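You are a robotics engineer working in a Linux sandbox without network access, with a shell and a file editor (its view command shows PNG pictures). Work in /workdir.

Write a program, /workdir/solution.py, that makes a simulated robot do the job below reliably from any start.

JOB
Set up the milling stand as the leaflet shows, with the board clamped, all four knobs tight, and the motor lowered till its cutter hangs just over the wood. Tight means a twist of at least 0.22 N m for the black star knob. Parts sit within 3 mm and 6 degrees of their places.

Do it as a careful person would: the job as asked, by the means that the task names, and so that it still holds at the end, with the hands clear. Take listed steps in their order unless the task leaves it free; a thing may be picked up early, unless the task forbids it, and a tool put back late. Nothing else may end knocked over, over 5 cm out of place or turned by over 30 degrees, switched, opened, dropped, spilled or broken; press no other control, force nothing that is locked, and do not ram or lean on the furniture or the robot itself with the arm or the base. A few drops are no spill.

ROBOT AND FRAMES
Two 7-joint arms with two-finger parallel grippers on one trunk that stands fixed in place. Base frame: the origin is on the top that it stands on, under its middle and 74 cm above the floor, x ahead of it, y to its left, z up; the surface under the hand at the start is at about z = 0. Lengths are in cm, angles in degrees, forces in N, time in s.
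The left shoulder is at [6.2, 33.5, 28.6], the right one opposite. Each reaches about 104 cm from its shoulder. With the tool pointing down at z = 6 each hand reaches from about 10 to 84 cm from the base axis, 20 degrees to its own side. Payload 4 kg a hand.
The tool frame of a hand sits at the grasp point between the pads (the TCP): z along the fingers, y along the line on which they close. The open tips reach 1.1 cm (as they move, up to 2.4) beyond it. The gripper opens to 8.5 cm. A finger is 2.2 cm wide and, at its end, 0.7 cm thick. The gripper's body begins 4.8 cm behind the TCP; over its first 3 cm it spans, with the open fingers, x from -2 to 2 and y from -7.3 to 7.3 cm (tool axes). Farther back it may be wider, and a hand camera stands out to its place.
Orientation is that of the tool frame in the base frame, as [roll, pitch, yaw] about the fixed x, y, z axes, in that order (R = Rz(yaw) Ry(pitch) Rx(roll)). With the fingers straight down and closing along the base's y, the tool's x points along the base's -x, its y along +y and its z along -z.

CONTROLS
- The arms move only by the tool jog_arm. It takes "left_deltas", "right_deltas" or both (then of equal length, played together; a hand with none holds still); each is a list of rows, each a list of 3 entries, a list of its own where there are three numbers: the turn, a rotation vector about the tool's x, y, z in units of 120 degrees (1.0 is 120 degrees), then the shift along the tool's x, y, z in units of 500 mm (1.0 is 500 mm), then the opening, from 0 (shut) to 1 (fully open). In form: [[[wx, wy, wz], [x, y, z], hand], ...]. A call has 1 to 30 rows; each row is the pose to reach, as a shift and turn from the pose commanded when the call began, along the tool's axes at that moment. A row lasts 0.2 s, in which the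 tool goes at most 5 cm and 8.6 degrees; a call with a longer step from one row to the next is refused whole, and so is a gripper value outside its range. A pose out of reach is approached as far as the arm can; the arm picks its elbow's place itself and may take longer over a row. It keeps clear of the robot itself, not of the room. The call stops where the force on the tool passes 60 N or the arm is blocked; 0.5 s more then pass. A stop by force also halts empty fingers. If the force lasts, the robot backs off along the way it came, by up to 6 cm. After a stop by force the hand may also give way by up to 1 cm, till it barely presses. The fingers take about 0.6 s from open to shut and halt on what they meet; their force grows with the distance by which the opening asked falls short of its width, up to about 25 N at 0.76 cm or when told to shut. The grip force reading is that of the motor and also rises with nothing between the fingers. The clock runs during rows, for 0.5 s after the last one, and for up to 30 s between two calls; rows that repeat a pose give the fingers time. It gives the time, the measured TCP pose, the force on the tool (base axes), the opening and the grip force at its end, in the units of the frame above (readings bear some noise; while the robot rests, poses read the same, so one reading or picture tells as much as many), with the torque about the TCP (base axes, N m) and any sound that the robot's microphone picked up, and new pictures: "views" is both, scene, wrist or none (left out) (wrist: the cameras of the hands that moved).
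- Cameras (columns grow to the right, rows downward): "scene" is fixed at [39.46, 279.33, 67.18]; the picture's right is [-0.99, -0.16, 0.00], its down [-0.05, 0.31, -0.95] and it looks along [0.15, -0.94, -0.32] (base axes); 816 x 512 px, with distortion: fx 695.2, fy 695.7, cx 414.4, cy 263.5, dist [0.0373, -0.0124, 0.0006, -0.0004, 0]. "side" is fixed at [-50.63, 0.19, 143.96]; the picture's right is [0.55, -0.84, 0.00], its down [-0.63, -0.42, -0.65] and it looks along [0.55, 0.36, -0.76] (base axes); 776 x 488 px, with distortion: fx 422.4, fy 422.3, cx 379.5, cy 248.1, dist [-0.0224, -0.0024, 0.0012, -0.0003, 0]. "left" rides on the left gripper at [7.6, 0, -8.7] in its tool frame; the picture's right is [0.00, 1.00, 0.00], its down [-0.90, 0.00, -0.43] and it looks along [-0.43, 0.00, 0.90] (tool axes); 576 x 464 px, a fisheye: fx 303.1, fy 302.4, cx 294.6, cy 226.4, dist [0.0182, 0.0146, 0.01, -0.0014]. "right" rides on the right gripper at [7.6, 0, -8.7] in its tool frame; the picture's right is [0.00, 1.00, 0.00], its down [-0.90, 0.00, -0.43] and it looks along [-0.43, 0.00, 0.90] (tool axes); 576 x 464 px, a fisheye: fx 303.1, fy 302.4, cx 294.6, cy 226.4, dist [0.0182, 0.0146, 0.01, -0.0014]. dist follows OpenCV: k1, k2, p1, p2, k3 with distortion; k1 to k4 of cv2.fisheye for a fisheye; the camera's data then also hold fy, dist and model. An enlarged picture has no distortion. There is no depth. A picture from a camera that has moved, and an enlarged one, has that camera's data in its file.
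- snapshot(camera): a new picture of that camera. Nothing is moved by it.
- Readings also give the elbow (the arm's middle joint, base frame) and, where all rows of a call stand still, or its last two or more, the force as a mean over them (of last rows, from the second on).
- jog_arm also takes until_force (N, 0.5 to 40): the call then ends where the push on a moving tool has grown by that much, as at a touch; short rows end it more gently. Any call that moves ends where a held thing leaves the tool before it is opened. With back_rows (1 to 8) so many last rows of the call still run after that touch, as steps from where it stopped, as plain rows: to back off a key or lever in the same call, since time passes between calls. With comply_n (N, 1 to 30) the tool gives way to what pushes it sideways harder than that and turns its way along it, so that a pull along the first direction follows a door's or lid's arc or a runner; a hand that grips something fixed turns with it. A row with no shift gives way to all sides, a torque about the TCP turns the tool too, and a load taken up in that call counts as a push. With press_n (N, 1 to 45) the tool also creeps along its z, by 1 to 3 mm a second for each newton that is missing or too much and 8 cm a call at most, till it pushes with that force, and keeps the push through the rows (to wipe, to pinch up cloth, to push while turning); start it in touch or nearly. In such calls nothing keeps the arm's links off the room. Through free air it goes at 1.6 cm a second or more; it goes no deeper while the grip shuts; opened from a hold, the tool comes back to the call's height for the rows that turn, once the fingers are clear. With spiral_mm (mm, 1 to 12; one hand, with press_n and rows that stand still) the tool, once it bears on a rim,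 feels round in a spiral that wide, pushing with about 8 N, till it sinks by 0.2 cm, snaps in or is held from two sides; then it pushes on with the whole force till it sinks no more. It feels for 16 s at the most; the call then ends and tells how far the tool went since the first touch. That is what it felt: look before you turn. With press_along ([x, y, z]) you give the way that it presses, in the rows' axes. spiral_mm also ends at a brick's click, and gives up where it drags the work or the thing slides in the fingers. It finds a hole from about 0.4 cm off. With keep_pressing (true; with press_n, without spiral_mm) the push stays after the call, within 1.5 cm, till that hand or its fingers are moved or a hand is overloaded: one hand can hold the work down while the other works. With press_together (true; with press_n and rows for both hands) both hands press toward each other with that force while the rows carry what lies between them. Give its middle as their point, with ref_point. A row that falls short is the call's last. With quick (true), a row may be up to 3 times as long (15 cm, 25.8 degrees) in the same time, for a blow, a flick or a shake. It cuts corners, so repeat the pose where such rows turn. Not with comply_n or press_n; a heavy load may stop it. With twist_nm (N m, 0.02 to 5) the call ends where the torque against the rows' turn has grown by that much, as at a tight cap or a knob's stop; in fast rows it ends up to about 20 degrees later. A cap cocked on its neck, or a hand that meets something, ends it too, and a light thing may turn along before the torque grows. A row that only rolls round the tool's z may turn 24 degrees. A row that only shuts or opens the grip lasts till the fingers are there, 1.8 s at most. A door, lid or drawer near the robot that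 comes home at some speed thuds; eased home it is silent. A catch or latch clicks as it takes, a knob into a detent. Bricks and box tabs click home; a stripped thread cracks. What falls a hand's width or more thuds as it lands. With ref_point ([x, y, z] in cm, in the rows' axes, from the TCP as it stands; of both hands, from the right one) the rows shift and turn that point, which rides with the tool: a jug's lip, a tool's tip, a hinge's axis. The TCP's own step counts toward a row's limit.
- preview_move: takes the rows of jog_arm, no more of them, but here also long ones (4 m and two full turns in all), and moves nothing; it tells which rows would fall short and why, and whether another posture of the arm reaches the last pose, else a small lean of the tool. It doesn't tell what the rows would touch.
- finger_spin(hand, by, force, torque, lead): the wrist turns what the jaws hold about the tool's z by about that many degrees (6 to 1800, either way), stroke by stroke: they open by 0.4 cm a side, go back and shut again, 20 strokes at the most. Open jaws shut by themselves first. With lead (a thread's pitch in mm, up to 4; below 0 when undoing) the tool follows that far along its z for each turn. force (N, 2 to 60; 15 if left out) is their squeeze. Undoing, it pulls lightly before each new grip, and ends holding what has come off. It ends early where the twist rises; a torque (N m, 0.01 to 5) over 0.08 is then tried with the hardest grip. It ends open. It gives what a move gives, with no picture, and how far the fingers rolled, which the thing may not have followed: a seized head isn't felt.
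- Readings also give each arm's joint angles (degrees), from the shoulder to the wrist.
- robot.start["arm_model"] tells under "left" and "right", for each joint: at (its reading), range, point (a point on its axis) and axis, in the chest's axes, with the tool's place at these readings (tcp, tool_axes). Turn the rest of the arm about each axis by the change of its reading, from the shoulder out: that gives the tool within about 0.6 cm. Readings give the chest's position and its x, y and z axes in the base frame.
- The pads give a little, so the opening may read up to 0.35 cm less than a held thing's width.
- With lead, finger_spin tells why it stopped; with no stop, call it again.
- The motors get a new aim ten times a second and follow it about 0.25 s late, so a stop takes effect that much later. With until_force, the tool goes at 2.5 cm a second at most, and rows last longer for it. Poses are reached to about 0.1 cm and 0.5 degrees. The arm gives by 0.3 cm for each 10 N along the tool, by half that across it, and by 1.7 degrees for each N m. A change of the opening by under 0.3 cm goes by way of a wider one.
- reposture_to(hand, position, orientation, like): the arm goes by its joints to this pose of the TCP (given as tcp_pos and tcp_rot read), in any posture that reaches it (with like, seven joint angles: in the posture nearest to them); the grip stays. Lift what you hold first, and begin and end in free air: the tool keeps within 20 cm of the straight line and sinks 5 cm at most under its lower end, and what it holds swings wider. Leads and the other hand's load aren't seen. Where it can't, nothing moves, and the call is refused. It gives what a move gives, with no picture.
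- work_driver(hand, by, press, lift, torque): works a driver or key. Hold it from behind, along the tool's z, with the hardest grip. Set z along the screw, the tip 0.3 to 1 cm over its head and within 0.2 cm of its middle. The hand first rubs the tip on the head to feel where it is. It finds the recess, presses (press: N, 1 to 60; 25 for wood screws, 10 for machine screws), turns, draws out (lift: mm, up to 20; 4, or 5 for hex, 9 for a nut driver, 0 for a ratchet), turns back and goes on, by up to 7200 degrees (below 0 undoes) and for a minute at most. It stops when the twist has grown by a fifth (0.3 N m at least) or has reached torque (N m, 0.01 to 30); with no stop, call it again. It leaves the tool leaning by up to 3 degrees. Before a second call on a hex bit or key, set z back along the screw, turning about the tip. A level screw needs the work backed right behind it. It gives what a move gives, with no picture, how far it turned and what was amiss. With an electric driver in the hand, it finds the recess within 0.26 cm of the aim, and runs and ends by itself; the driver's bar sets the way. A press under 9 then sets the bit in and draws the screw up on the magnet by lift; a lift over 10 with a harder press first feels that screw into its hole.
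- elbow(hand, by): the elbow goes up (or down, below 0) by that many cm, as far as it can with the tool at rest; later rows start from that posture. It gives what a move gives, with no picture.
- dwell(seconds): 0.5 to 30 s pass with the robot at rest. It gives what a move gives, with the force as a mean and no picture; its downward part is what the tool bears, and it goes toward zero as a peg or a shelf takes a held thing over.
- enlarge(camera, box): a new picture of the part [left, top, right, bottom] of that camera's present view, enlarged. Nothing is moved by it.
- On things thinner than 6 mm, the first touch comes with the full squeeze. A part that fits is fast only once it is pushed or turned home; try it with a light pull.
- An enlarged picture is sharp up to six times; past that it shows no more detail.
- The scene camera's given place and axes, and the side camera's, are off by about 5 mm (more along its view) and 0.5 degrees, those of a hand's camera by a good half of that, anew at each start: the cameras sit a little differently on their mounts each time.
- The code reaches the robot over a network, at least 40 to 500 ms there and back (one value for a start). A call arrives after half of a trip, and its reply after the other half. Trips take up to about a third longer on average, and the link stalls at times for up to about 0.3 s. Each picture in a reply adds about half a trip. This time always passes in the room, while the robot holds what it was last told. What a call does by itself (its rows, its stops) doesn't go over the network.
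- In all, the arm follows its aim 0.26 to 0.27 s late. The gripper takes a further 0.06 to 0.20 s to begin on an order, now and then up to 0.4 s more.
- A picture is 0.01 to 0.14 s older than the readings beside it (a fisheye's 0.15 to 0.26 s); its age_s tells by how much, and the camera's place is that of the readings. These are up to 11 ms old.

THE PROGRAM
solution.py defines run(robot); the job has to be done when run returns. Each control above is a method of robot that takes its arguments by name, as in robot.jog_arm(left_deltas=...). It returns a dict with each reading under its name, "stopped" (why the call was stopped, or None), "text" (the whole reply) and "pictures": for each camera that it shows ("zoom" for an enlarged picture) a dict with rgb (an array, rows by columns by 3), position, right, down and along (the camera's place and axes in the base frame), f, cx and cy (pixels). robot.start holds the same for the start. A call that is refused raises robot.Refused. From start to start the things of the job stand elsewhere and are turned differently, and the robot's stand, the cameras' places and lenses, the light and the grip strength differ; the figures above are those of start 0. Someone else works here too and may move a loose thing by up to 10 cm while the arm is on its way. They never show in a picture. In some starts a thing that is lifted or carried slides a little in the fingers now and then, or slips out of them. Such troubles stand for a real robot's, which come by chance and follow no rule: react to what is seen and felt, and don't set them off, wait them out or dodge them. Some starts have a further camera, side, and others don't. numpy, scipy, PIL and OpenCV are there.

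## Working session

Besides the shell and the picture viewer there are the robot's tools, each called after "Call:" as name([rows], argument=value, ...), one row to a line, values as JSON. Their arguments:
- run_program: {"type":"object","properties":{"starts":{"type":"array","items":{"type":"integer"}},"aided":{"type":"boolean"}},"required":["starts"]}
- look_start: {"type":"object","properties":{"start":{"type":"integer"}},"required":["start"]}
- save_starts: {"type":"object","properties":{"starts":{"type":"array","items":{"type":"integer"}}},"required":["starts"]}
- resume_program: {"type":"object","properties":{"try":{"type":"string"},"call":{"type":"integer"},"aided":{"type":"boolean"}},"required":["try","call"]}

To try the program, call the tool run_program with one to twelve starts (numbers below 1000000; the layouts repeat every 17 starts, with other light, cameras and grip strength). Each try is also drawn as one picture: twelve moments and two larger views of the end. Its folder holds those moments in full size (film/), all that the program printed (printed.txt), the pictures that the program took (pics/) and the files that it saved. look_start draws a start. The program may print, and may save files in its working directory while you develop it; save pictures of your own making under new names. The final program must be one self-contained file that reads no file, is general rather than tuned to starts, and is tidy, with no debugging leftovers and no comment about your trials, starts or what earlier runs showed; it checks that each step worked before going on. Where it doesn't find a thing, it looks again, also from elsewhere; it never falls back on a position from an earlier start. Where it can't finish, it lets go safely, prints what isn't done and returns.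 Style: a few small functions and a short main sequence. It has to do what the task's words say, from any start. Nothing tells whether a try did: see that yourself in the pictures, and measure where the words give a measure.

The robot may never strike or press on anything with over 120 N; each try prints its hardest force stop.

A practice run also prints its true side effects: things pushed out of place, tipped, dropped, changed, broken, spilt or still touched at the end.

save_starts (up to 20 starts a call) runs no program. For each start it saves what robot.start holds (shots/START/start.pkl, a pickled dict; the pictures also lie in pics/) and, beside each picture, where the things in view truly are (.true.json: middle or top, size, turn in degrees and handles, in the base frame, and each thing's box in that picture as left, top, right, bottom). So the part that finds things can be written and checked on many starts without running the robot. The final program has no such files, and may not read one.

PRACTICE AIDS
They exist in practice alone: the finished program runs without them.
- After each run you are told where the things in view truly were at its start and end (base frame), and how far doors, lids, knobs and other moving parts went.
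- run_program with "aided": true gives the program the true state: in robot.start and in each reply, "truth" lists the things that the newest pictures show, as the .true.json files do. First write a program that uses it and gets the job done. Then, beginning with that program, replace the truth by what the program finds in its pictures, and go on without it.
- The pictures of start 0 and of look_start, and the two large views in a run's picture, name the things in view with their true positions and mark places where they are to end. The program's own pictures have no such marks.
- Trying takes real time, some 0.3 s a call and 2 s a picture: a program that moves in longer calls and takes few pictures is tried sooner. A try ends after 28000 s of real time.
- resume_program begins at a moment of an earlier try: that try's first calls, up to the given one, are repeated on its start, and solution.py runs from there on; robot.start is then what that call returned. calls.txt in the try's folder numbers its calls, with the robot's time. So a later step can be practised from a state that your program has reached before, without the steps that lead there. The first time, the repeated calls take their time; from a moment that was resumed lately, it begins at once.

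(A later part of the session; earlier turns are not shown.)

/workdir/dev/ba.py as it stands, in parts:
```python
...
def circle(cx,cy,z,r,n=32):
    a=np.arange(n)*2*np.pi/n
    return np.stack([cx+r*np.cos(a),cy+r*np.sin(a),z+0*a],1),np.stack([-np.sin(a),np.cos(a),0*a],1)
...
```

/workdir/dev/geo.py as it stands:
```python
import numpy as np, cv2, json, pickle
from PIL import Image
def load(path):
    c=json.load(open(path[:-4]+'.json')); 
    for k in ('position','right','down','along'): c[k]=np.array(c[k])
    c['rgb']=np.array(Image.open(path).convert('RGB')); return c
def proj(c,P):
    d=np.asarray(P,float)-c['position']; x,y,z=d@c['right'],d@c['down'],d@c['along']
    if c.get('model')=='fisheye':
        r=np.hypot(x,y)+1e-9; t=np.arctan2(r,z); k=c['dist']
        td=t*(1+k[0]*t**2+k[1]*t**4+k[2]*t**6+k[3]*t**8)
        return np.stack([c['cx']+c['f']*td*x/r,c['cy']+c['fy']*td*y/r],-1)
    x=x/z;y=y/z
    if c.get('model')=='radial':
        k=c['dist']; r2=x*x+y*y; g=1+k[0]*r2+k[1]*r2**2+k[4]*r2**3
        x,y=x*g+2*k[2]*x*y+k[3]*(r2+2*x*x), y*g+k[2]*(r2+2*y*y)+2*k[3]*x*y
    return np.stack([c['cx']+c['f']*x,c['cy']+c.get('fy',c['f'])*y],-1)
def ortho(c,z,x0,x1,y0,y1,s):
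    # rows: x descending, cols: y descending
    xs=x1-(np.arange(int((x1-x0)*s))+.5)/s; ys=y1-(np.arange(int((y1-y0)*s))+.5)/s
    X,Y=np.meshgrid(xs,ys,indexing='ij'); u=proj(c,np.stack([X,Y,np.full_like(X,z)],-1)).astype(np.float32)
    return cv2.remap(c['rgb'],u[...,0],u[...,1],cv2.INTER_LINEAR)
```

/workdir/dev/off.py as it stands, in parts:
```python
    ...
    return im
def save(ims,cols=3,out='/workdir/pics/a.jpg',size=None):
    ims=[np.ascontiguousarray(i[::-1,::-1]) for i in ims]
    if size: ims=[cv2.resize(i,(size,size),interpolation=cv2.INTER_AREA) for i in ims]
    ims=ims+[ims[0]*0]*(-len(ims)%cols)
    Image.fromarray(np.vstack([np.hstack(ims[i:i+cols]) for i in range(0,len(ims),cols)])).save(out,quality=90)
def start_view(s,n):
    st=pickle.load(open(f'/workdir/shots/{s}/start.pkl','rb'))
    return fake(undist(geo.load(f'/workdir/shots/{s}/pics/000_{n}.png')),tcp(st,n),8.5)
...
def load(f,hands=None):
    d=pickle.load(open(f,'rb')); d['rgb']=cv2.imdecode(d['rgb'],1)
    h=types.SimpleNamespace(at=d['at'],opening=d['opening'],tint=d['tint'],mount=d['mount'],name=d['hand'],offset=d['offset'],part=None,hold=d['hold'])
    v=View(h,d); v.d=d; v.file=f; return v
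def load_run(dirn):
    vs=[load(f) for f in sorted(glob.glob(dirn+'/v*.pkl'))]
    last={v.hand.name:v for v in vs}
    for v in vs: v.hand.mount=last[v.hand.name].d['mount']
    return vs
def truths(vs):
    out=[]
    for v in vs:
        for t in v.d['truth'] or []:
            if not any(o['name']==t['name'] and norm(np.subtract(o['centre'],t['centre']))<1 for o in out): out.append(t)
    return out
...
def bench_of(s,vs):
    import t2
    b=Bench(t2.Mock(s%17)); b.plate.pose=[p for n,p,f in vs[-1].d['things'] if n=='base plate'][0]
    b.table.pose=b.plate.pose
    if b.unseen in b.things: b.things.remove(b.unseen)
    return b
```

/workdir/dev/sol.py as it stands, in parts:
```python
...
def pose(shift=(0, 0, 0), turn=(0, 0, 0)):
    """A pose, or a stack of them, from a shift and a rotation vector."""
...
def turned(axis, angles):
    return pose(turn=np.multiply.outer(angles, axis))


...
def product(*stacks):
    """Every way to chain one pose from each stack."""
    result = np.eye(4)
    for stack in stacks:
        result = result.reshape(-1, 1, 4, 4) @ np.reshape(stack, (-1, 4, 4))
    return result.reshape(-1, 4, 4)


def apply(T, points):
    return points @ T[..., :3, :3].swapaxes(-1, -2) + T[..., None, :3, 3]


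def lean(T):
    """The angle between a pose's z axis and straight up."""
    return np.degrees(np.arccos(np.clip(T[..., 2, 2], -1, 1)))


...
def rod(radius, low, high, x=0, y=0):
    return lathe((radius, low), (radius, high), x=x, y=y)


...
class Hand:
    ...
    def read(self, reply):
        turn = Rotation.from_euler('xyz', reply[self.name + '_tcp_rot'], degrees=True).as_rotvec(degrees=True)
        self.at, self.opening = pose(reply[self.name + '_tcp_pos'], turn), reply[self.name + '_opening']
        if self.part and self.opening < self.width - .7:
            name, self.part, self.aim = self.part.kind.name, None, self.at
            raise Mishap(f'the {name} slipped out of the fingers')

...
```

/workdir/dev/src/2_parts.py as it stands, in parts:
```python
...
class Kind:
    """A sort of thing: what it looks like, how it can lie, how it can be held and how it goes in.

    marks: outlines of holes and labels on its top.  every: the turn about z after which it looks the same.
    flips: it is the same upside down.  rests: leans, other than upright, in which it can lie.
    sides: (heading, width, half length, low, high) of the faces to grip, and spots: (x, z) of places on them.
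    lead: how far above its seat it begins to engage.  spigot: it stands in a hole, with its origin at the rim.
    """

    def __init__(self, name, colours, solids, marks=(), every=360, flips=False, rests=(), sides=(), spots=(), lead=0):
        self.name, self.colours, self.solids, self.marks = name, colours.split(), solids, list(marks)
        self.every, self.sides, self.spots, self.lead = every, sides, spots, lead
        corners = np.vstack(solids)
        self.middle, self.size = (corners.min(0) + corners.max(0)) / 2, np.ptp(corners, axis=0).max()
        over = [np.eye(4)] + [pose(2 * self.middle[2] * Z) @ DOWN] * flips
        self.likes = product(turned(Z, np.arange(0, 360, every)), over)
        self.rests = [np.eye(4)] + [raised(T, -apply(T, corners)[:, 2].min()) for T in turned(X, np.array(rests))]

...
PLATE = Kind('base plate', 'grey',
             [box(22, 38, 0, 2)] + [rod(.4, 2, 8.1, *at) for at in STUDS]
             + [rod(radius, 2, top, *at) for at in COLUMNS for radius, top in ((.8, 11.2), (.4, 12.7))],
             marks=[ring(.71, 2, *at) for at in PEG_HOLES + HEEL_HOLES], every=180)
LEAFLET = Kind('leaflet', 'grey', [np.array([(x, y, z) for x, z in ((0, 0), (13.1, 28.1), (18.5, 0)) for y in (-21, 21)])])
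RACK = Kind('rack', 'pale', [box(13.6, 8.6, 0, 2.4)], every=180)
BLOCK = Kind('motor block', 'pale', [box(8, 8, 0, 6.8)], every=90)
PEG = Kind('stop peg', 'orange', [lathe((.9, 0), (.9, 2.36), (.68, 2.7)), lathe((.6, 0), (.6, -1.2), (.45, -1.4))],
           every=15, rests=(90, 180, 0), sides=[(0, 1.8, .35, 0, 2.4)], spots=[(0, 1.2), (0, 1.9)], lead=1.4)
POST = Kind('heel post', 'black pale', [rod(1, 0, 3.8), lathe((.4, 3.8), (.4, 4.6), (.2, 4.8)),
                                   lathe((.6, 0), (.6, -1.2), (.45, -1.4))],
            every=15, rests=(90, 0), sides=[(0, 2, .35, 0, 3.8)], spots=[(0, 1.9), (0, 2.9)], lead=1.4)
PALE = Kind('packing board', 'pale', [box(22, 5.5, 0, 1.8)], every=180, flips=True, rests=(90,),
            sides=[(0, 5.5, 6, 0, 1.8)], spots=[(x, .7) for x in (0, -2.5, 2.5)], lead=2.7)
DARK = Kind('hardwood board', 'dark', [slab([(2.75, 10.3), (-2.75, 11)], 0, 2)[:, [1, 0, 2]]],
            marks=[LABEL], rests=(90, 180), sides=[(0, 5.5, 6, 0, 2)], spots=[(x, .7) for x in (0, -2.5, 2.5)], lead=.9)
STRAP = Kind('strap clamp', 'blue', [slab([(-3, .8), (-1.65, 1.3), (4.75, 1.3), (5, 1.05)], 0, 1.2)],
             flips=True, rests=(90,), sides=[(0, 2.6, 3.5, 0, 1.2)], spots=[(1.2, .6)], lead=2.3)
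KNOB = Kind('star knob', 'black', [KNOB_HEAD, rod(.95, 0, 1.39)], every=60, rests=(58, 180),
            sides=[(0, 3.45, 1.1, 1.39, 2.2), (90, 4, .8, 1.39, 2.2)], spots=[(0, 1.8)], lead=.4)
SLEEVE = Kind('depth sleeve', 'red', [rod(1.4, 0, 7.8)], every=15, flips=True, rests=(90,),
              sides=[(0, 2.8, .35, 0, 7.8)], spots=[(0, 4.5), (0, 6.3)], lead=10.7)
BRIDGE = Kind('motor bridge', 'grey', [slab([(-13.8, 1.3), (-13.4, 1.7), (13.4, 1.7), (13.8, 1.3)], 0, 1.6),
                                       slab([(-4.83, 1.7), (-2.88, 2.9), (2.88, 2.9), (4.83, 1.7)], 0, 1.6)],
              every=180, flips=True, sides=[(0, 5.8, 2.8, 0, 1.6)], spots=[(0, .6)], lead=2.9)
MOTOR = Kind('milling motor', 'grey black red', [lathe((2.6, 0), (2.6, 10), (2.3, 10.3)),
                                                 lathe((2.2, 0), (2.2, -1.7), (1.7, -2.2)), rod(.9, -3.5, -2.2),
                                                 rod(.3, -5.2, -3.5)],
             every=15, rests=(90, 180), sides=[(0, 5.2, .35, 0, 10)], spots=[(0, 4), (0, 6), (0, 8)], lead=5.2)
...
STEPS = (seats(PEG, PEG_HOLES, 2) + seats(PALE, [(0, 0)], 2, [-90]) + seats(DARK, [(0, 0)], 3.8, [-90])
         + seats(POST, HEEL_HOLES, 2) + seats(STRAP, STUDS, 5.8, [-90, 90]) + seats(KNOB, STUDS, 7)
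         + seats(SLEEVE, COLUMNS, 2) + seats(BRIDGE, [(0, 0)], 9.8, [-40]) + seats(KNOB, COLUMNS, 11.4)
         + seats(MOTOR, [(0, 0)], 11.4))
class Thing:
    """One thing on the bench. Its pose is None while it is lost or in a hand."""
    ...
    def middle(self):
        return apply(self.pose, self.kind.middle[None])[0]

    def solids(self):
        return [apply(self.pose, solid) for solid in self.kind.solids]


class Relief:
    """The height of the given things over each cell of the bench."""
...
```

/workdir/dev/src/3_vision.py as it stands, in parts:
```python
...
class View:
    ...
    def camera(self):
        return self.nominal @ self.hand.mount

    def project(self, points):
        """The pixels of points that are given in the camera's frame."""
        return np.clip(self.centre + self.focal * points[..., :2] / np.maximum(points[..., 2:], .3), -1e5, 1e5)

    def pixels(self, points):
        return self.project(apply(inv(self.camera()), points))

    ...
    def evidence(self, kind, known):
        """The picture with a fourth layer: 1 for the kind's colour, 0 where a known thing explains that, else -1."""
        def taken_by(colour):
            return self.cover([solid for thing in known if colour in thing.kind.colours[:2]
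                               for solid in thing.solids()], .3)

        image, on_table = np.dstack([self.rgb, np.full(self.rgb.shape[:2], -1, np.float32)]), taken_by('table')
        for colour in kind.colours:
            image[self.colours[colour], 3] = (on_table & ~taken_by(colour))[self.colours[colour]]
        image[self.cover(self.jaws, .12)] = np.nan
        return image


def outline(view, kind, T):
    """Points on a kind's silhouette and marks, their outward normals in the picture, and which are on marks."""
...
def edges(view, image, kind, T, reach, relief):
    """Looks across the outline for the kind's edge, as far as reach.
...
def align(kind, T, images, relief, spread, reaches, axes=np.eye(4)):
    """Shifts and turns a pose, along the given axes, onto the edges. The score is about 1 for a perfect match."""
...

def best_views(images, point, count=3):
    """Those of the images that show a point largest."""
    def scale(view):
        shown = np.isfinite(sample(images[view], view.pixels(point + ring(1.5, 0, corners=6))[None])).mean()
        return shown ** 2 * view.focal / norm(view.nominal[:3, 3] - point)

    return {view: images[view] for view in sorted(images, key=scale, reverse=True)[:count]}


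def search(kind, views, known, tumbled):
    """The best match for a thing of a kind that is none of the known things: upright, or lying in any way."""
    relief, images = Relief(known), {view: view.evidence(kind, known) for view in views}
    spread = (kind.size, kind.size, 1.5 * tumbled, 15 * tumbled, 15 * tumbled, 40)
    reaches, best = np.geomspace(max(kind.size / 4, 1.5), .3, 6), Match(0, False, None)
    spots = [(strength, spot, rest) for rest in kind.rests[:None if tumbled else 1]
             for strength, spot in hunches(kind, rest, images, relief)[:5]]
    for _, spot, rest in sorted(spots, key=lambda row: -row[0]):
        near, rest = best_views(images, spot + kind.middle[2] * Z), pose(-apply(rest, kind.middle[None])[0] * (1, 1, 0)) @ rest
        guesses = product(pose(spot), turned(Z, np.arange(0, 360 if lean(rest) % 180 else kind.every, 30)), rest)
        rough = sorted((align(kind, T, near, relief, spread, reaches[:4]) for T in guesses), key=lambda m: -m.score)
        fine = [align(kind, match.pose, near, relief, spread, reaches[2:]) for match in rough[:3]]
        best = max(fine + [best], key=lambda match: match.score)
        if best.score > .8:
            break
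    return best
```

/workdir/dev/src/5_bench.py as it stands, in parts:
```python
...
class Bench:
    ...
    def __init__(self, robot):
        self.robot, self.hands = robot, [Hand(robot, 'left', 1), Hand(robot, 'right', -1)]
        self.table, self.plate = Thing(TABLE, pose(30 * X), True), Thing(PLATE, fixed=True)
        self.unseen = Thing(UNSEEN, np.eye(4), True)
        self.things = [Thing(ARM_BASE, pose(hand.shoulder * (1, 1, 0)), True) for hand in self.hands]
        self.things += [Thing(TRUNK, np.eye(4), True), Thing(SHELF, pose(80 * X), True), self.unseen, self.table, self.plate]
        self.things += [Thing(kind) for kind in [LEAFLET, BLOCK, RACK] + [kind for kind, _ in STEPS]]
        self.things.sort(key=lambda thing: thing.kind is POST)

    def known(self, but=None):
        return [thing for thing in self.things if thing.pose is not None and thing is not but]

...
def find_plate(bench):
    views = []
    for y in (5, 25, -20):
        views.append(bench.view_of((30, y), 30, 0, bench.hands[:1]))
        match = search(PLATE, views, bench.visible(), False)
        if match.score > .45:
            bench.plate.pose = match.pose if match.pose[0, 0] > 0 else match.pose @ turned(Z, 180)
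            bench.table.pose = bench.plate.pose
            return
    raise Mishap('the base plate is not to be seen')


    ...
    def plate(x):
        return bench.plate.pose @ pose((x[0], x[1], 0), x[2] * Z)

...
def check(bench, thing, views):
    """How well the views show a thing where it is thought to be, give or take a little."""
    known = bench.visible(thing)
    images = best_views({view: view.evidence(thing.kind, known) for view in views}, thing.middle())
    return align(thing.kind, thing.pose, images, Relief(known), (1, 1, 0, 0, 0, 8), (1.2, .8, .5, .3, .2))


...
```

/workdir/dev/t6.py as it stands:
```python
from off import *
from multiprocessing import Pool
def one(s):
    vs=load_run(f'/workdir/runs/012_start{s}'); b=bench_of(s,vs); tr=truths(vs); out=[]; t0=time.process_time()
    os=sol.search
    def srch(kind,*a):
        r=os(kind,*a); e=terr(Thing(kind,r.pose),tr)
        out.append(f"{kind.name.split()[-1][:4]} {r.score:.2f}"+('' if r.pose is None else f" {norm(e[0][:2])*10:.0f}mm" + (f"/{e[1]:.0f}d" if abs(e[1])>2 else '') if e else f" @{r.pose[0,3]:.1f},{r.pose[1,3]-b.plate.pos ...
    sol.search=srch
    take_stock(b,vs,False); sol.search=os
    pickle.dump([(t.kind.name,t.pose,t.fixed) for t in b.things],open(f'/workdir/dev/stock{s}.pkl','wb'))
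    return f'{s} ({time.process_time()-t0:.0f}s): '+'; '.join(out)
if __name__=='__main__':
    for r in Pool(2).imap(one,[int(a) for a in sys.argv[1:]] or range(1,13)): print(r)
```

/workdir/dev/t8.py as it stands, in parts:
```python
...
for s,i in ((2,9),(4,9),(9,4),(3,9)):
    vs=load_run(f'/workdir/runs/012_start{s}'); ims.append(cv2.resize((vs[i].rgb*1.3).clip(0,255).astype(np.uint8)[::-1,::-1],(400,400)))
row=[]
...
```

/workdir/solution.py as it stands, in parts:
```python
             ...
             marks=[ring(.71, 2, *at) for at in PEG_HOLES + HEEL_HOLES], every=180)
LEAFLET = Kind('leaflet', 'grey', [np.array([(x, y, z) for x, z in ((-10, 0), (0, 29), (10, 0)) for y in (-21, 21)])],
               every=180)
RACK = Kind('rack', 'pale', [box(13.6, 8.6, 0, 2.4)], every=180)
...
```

```bash
cd /workdir/dev; cat >> off.py <<'E'
KINDS={k.name:k for k in vars(sol).values() if isinstance(k,Kind)}
def debug_panels(kind,T,views,known,size=240,n=3):
    th=Thing(kind,T); ims=best_views({v:v.evidence(kind,known) for v in views},th.middle(),n); rel=Relief(known); out=[]
    for v,im in ims.items():
        u=v.pixels(th.middle()[None])[0]; r=max(kind.size*.8*v.focal/norm(v.camera()[:3,3]-th.middle()),25); k=size/2/r
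        M=np.array([[k,0,size/2-k*u[0]],[0,k,size/2-k*u[1]]])
        a=cv2.warpAffine(v.rgb,M,(size,size)).clip(0,255).astype(np.uint8); e=cv2.warpAffine(np.nan_to_num(im[...,3],nan=-2),M,(size,size),flags=0,borderValue=-2)
        e=np.array([(0,0,90),(0,0,0),(110,110,110),(255,255,255)],np.uint8)[(e+2).astype(int)]
        f,votes=edges(v,im,kind,T,.5,rel); Tc=inv(v.camera())@T
        for p in v.project(apply(Tc,outline(v,kind,Tc)[0])):
            for q in(a,e): cv2.circle(q,tuple((M@np.r_[p,1]).round().astype(int).tolist()),1,(255,0,255),-1)
        for p in f[:,5:7]: cv2.circle(a,tuple((M@np.r_[p,1]).round().astype(int).tolist()),1,(0,255,0),-1)
        cv2.putText(a,f'{votes[:,0].sum():.0f}/{votes[:,1].sum():.0f}',(3,15),0,.5,(255,255,0)); out+=[a,e]
    return np.hstack(out+[out[0]*0]*(2*n-len(out)))
def things_of(rows): return [Thing(KINDS[n],p,f) for n,p,f in rows if p is not None and n in KINDS]
def tpose(kind,t): return pose(t['centre'],t['yaw']*Z)@pose(-kind.middle)
E
cat > t9.py <<'E'
from off import *
rows=[]
for s,kind,at in ((7,SLEEVE,(13.2,-55.1)),(3,SLEEVE,(14.6,-54.6)),(4,PEG,(50.3,15.2)),(10,DARK,(15.8,13.5)),(11,KNOB,(17.4,-24.6))):
    vs=load_run(f'/workdir/runs/012_start{s}'); t=min(truths(vs),key=lambda t:norm(np.subtract(t['centre'][:2],at)))
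    known=[k for k in things_of(pickle.load(open(f'stock{s}.pkl','rb'))) if k.kind.colours and not(k.kind is kind and norm(k.middle()[:2]-at)<2)]
    print(s,[k.middle().round(1).tolist() for k in known if k.kind is kind])
    rows.append(debug_panels(kind,tpose(kind,t),vs,known))
Image.fromarray(np.vstack(rows)).save('/workdir/pics/a.jpg',quality=90)
E
python3 t9.py
```

```text
7 [[15.6, -68.2, 3.9]]
3 []
4 [[45.6, 15.5, 3.0], [46.0, 20.1, 3.0]]
10 []
11 [[25.5, -30.2, 1.2], [31.4, -31.2, 1.2], [28.2, -23.7, 1.2]]
```

View /workdir/pics/a.jpg

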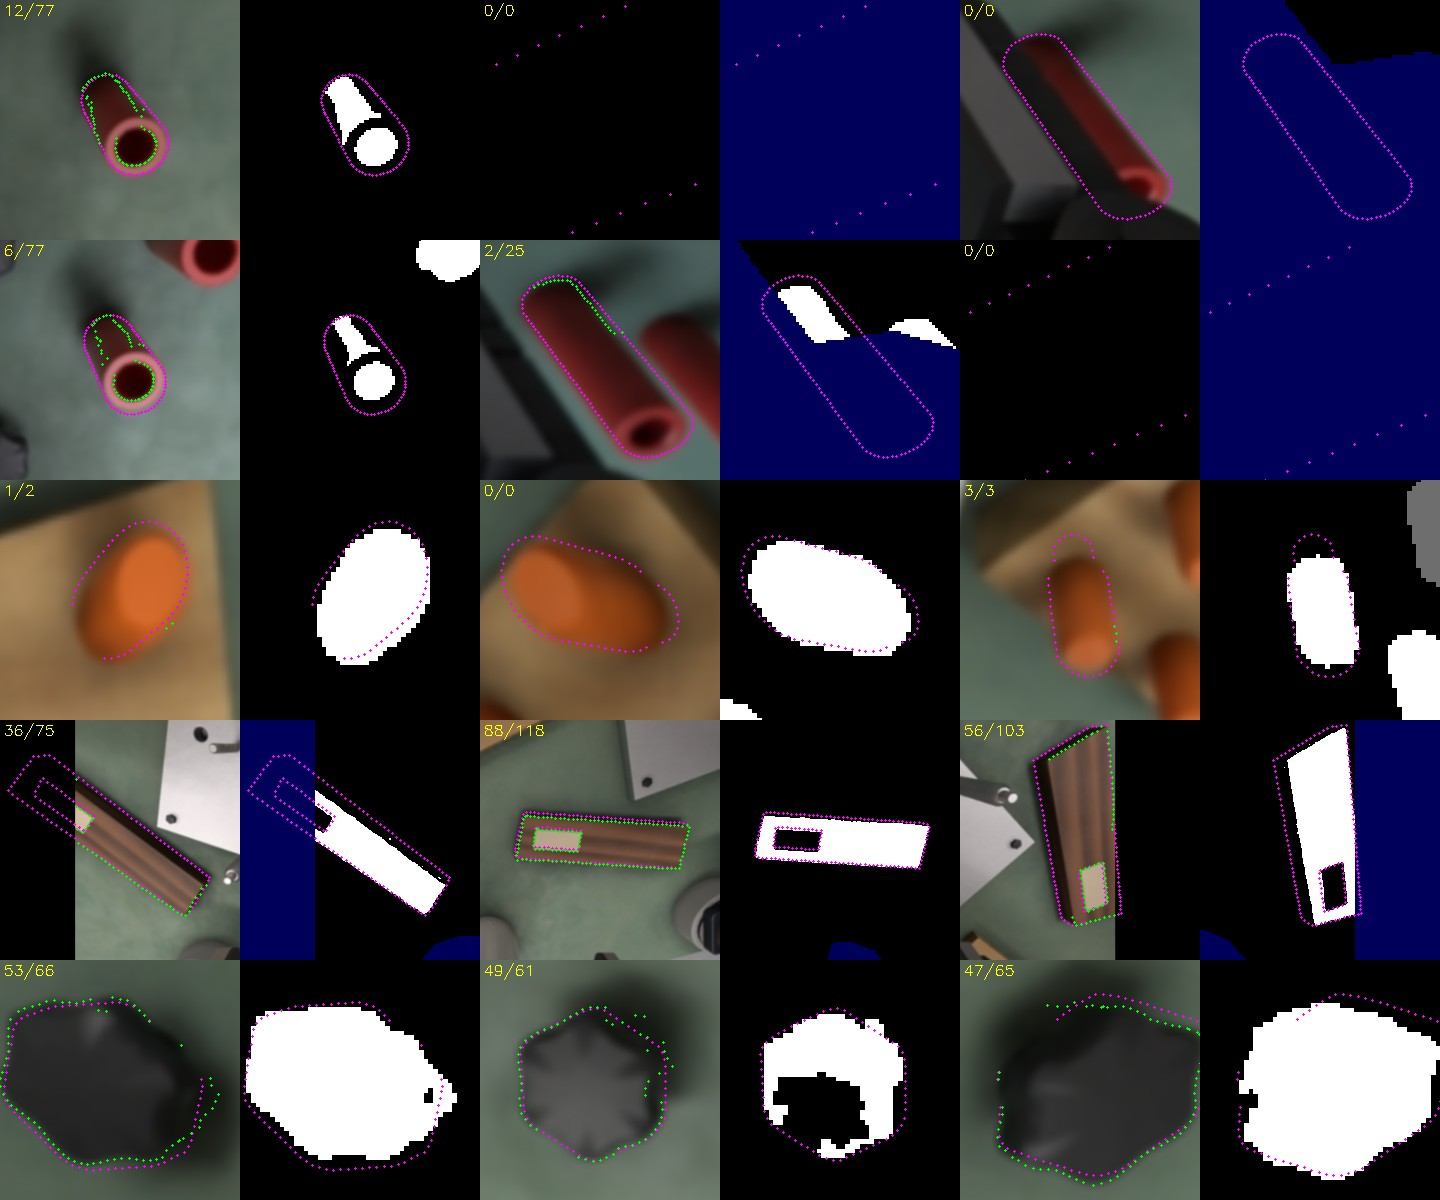

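```bash
cd /workdir/dev; python3 - <<'E'
p='src/2_parts.py'; s=open(p).read()
s=s.replace("Kind('depth sleeve', 'red',","Kind('depth sleeve', 'red dark',").replace("Kind('star knob', 'black',","Kind('star knob', 'black grey',").replace("'black pale',","'black grey pale',")
s=s.replace("LEAFLET = Kind(","""BOLTS = [(x, y) for x in (-9.5, 9.5) for y in (-17.5, 17.5)]
FITTINGS = Kind('columns, studs and bolts', 'black', PLATE.solids[1:] + [rod(.7, 2, 2.4, *at) for at in BOLTS])
LEAFLET = Kind(""")
open(p,'w').write(s)
p='src/3_vision.py'; s=open(p).read()
s=s.replace("""np.full(self.rgb.shape[:2], -1, np.float32)]), taken_by('table')""","""self.colours['black'] - np.float32(1)]), taken_by('table')""")
s=s.replace("def best_views(images, point, count=3):","def best_views(images, point, count):")
a=s.index("        near, rest = best_views"); b=s.index("        best = max(fine")
s=s[:a]+'''        near, more = (best_views(images, spot + kind.middle[2] * Z, count) for count in (3, 3 + int(kind.size / 6)))
        headings = turned(Z, np.arange(0, 360 if lean(rest) % 180 else kind.every, 30))
        guesses = product(pose(spot), headings, pose(-apply(rest, kind.middle[None])[0] * (1, 1, 0)) @ rest)
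        rough = sorted((align(kind, T, near, relief, spread, reaches[:4]) for T in guesses), key=lambda m: -m.score)
        fine = [align(kind, match.pose, more, relief, spread, reaches[1:]) for match in rough[:3]]
'''+s[b:]
open(p,'w').write(s)
p='src/5_bench.py'; s=open(p).read()
s=s.replace("bench.table.pose = bench.plate.pose\n","bench.table.pose = bench.plate.pose\n            bench.things.append(Thing(FITTINGS, bench.plate.pose, True))\n")
s=s.replace("thing.middle())\n    return align","thing.middle(), 3)\n    return align")
s=s.replace("""[Thing(kind) for kind in [LEAFLET, BLOCK, RACK] + [kind for kind, _ in STEPS]]
        self.things.sort(key=lambda thing: thing.kind is POST)""","""[Thing(kind) for kind in (LEAFLET, BLOCK, RACK)]
        self.things += [Thing(kind) for kind, _ in sorted(STEPS, key=lambda step: ('black' in step[0].colours[:1], step[0] is POST))]""")
open(p,'w').write(s)
E
sed -i "s/    b.table.pose=b.plate.pose/    b.table.pose=b.plate.pose; b.things.append(Thing(FITTINGS,b.plate.pose,True))/" off.py
export OMP_NUM_THREADS=1 OPENBLAS_NUM_THREADS=1; python3 t6.py
```

```text
1 (22s): leaf 0.69 @48.4,-0.9; bloc 0.81 @54.6,-28.9; rack 0.96 @51.6,29.4; peg 0.98 1mm; peg 0.99 1mm; peg 0.95 0mm; peg 0.95 1mm; boar 0.96 1mm; boar 0.96 1mm; clam 1.00 1mm; clam 0.91 0mm; slee 0.83 1mm; slee 0.92 2mm; brid 0.80 1mm; moto 0.92 2mm; knob 0.85 @31.4,-24.8; knob 0.94 @34.1,-31.4; knob 0.84 1mm; knob 0.86 0mm; post 0.80 0mm; post 0.74 1mm
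2 (23s): leaf 0.62 @46.1,-1.5; bloc 0.47 @48.1,33.8; rack 0.83 @48.4,31.0; peg 0.94 1mm; peg 0.98 1mm; peg 0.95 1mm; peg 0.98 1mm; boar 0.85 0mm; boar 1.11 1mm; clam 0.98 1mm; clam 0.92 1mm; slee 0.98 1mm; slee 0.90 0mm; brid 0.74 1mm; moto 0.17 @26.5,-35.2; knob 0.81 @28.8,-26.7; knob 0.93 1mm; knob 0.79 1mm; knob 0.79 @19.2,-34.0; post 0.92 1mm; post 0.77 1mm
3 (18s): leaf 0.78 @69.0,-3.9; bloc 0.86 @48.9,-32.1; rack 0.88 @45.3,29.6; peg 0.88 1mm; peg 0.98 1mm; peg 1.00 1mm; peg 0.98 1mm; boar 0.83 0mm; boar 1.06 1mm; clam 0.96 1mm; clam 1.00 1mm; slee 0.96 2mm; slee 0.98 1mm; brid 0.68 2mm; moto 0.82 1mm; knob 0.93 @29.8,-35.9; knob 0.90 1mm; knob 0.79 0mm; knob 0.71 @29.6,-24.1; post 0.74 1mm; post 0.73 0mm
4 (16s): leaf 0.82 @49.0,-1.3; bloc 0.84 @52.4,-30.0; rack 0.89 @48.3,29.6; peg 1.00 1mm; peg 1.00 1mm; peg 1.00 1mm; peg 1.00 0mm; boar 0.98 1mm; boar 0.92 1mm; clam 1.00 1mm; clam 1.00 1mm; slee 0.97 1mm; slee 0.98 1mm; brid 0.70 1mm; moto 0.85 1mm; knob 0.91 @26.7,-26.7; knob 0.96 @24.6,-36.5; knob 0.92 1mm; knob 0.75 0mm; post 0.85 1mm; post 0.82 1mm
5 (26s): leaf 0.75 @48.6,-2.4; bloc 0.38 @45.6,29.4; rack 0.87 @45.9,30.1; peg 0.96 1mm; peg 1.00 1mm; peg 0.99 1mm; peg 0.99 1mm; boar 0.97 1mm; boar 0.99 2mm; clam 0.90 1mm; clam 0.93 2mm; slee 0.99 0mm; slee 0.98 0mm; brid 0.77 2mm; moto 0.17 @47.7,-29.9; knob 0.89 1mm; knob 0.84 @31.5,-36.6; knob 0.88 @30.6,-24.8; knob 0.72 0mm; post 0.80 2mm; post 0.66 1mm
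6 (19s): leaf 0.55 @47.8,-0.8; bloc 0.84 @49.1,-30.4; rack 0.87 @46.3,31.2; peg 0.98 1mm; peg 0.89 2mm; peg 0.98 1mm; peg 0.98 1mm; boar 0.87 1mm; boar 0.90 1mm; clam 0.97 1mm; clam 0.98 1mm; slee 0.95 1mm; slee 0.94 1mm; brid 0.72 1mm; moto 0.87 1mm; knob 0.83 @28.8,-23.8; knob 0.84 @25.6,-30.3; knob 0.85 1mm; knob 0.91 2mm; post 0.85 1mm; post 0.74 0mm
7 (21s): leaf 0.92 @51.1,0.2; bloc 0.85 @50.5,-27.7; rack 0.91 @50.6,30.8; peg 1.00 1mm; peg 1.00 1mm; peg 0.99 1mm; peg 1.00 0mm; boar 0.90 0mm; boar 1.10 1mm; clam 1.00 1mm; clam 1.00 0mm; slee 0.99 1mm; slee 1.00 1mm; brid 0.72 1mm; moto 0.71 1mm; knob 0.95 0mm; knob 0.81 @30.8,-24.7; knob 0.92 @22.7,-23.4; knob 0.88 1mm; post 0.87 1mm; post 0.90 1mm
8 (24s): leaf 0.71 @47.6,-3.3; bloc 0.84 @51.0,-31.2; rack 0.85 @46.5,30.9; peg 0.98 1mm; peg 0.98 1mm; peg 0.96 1mm; peg 0.99 0mm; boar 0.93 1mm; boar 0.87 1mm; clam 0.98 1mm; clam 1.00 1mm; slee 0.99 0mm; slee 0.89 2mm; brid 0.72 1mm; moto 0.83 0mm; knob 0.82 @28.0,-25.5; knob 0.87 @19.9,-23.6; knob 0.91 1mm; knob 0.91 0mm; post 0.88 0mm; post 0.87 0mm
9 (25s): leaf 0.90 @50.0,-3.6; bloc 0.84 @50.6,-30.5; rack 0.82 @43.9,28.9; peg 0.95 1mm; peg 0.92 1mm; peg 0.99 1mm; peg 0.95 1mm; boar 0.98 1mm; boar 0.82 1mm; clam 0.90 0mm; clam 0.99 1mm; slee 0.98 1mm; slee 0.96 1mm; brid 0.61 1mm; moto 0.95 1mm; knob 0.86 @26.8,-25.1; knob 0.89 1mm; knob 0.89 0mm; knob 0.75 @27.5,-35.2; post 0.66 0mm; post 0.69 0mm
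10 (23s): leaf 0.89 @51.0,0.2; bloc 0.88 @48.3,-31.4; rack 0.90 @43.7,27.7; peg 0.98 1mm; peg 0.98 1mm; peg 1.00 0mm; peg 0.98 1mm; boar 0.89 1mm; boar 1.02 1mm; clam 0.99 2mm; clam 0.99 2mm; slee 0.94 1mm; slee 1.00 1mm; brid 0.77 2mm; moto 0.88 1mm; knob 0.87 1mm; knob 0.89 @30.3,-35.4; knob 0.87 1mm; knob 0.78 @30.7,-25.6; post 0.79 1mm; post 0.75 1mm
11 (23s): leaf 0.89 @51.1,-0.5; bloc 0.28 @46.4,32.9; rack 0.87 @46.4,30.2; peg 1.00 0mm; peg 0.99 1mm; peg 1.00 1mm; peg 1.00 1mm; boar 0.97 1mm; boar 1.09 1mm; clam 0.99 1mm; clam 0.94 1mm; slee 0.93 2mm; slee 0.94 1mm; brid 0.72 1mm; moto 0.18 @32.2,-30.9; knob 0.85 @28.2,-24.1; knob 0.89 1mm; knob 0.87 @31.4,-31.6; knob 0.87 2mm; post 0.89 1mm; post 0.75 1mm
12 (27s): leaf 0.56 @49.4,6.1; bloc 0.40 @48.8,-33.0; rack 0.81 @47.1,29.7; peg 0.96 1mm; peg 0.96 1mm; peg 0.97 1mm; peg 0.95 1mm; boar 0.96 1mm; boar 0.96 2mm; clam 0.99 0mm; clam 0.99 1mm; slee 0.89 0mm; slee 0.92 1mm; brid 0.64 1mm; moto 0.25 @50.5,-17.2; knob 0.87 @27.3,-34.2; knob 0.84 1mm; knob 0.83 0mm; knob 0.73 @29.6,-24.5; post 0.75 1mm; post 0.66 1mm
```

```bash
cd /workdir/dev; python3 - <<'E'
p='src/2_parts.py'; s=open(p).read()
s=s.replace("""for y in (-21, 21)])])""","""for y in (-21, 21)])],
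               every=0)""")
s=s.replace("self.likes = product(turned(Z, np.arange(0, 360, every)), over)","self.likes = product(turned(Z, np.arange(0, 360, every or 360)), over)")
s=s.replace("every: the turn about z after which it looks the same.","every: the turn about z after which it looks the same,\n    or 0 if it faces the robot.")
open(p,'w').write(s)
p='src/3_vision.py'; s=open(p).read()
s=s.replace("else kind.every, 30))","else kind.every or 1, 30))")
open(p,'w').write(s)
p='src/5_bench.py'; s=open(p).read()
a=s.index("        self.things += [Thing(kind) for kind in (LEAFLET"); b=s.index("\n    def known")
s=s[:a]+'''        self.things += [Thing(kind) for kind in (LEAFLET, PALE, DARK, RACK, BLOCK, BRIDGE, MOTOR)]
        self.things += [Thing(kind) for kind in [STRAP, SLEEVE] * 2 + [PEG, KNOB] * 4 + [POST] * 2]
'''+s[b:]
open(p,'w').write(s)
s=open('t6.py').read()
s=s.replace("out=[]; t0","""out=[]
    for n in ('left','right'):
        v=start_view(s%17,n); v.hand.mount=[w for w in vs if w.hand.name==n][0].hand.mount; vs.append(v)
    t0""")
open('t6.py','w').write(s)
E
export OMP_NUM_THREADS=1 OPENBLAS_NUM_THREADS=1; python3 t6.py | python3 -c "
import sys,re
for l in sys.stdin:
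    h,r=l.split(': ',1); print(h,'; '.join(x for x in r.strip().split('; ') if x[:4] in('leaf','bloc','brid') or float(x.split()[1])<.7 or re.search(r' [3-9]mm|\d\dmm|d$',x)))"
```

```text
multiprocessing.pool.RemoteTraceback: 
"""
Traceback (most recent call last):
  File "/workdir/dev/t6.py", line 6, in one
    v=start_view(s%17,n); v.hand.mount=[w for w in vs if w.hand.name==n][0].hand.mount; vs.append(v)
                                                         ^^^^^^^^^^^
AttributeError: 'types.SimpleNamespace' object has no attribute 'name'
"""

The above exception was the direct cause of the following exception:

Traceback (most recent call last):
  File "/workdir/dev/t6.py", line 17, in <module>
    for r in Pool(2).imap(one,[int(a) for a in sys.argv[1:]] or range(1,13)): print(r)
             ~~~~~~~~~~~~^^^^^^^^^^^^^^^^^^^^^^^^^^^^^^^^^^^^^^^^^^^^^^^^^^^
AttributeError: 'types.SimpleNamespace' object has no attribute 'name'
```

```bash
cd /workdir/dev; sed -i "s/if w.hand.name==n\]/if getattr(w.hand,'name','')==n]/" t6.py
cat > brief.py <<'E'
import sys,re
for l in sys.stdin:
    h,r=l.split(': ',1); print(h,'; '.join(x for x in r.strip().split('; ') if x[:4] in('leaf','bloc','brid') or float(x.split()[1])<.7 or re.search(r' [3-9]mm|\d\dmm|d$',x)))
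E
export OMP_NUM_THREADS=1 OPENBLAS_NUM_THREADS=1; python3 t6.py | python3 brief.py
```

```text
1 (15s) leaf 0.79 @48.4,-1.0; bloc 0.83 @54.6,-28.9; brid 0.86 2mm; post 0.66 0mm
2 (17s) leaf 0.70 @46.1,-1.5; bloc 0.83 @47.9,-30.0; brid 0.82 0mm
3 (23s) leaf 0.84 @50.5,-3.6; bloc 0.88 @48.9,-32.1; brid 0.78 2mm; knob 0.55 1mm
4 (23s) leaf 0.80 @48.8,-1.5; bloc 0.85 @52.4,-30.1; brid 0.80 1mm
5 (23s) leaf 0.80 @48.6,-2.4; bloc 0.87 @47.9,-30.3; brid 0.83 1mm
6 (23s) leaf 0.77 @47.8,-0.9; bloc 0.87 @49.1,-30.5; brid 0.81 1mm; knob 0.53 2mm
7 (21s) leaf 0.70 @51.0,0.1; bloc 0.89 @50.5,-27.7; brid 0.81 1mm
8 (20s) leaf 0.79 @47.4,-3.2; bloc 0.88 @51.0,-31.2; brid 0.80 1mm
9 (24s) leaf 0.86 @49.9,-3.7; bloc 0.84 @50.6,-30.6; brid 0.73 2mm; post 0.69 0mm; post 0.69 0mm
10 (23s) leaf 0.73 @50.9,0.1; bloc 0.88 @48.4,-31.3; brid 0.82 1mm; knob 0.64 @30.3,-35.4
11 (18s) leaf 0.88 @51.0,-0.4; bloc 0.20 @43.9,-27.8; brid 0.84 1mm; moto 0.18 @47.7,-28.7
12 (20s) leaf 0.78 @49.1,-0.0; bloc 0.91 @48.9,-32.5; brid 0.77 1mm
```

```bash
cd /workdir/dev; cat > t9.py <<'E'
from off import *
rows=[]
for s,kind,at in ((3,KNOB,(16.7,-45.7)),(6,KNOB,(19.5,-43)),(6,KNOB,(16.5,-52.3)),(11,BLOCK,(47.7,-28))):
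    vs=load_run(f'/workdir/runs/012_start{s}'); t=min(truths(vs),key=lambda t:norm(np.subtract(t['centre'][:2],at)))
    for n in ('left','right'):
        v=start_view(s%17,n); v.hand.mount=[w for w in vs if getattr(w.hand,'name','')==n][0].hand.mount; vs.append(v)
    known=[k for k in things_of(pickle.load(open(f'stock{s}.pkl','rb'))) if k.kind.colours and not(k.kind is kind and norm(k.middle()[:2]-at)<2)]
    T=tpose(kind,t); T[2,3]=0
    rows.append(debug_panels(kind,T,vs,known))
Image.fromarray(np.vstack(rows)).save('/workdir/pics/a.jpg',quality=90)
E
python3 t9.py
```

```text
(no output)
```

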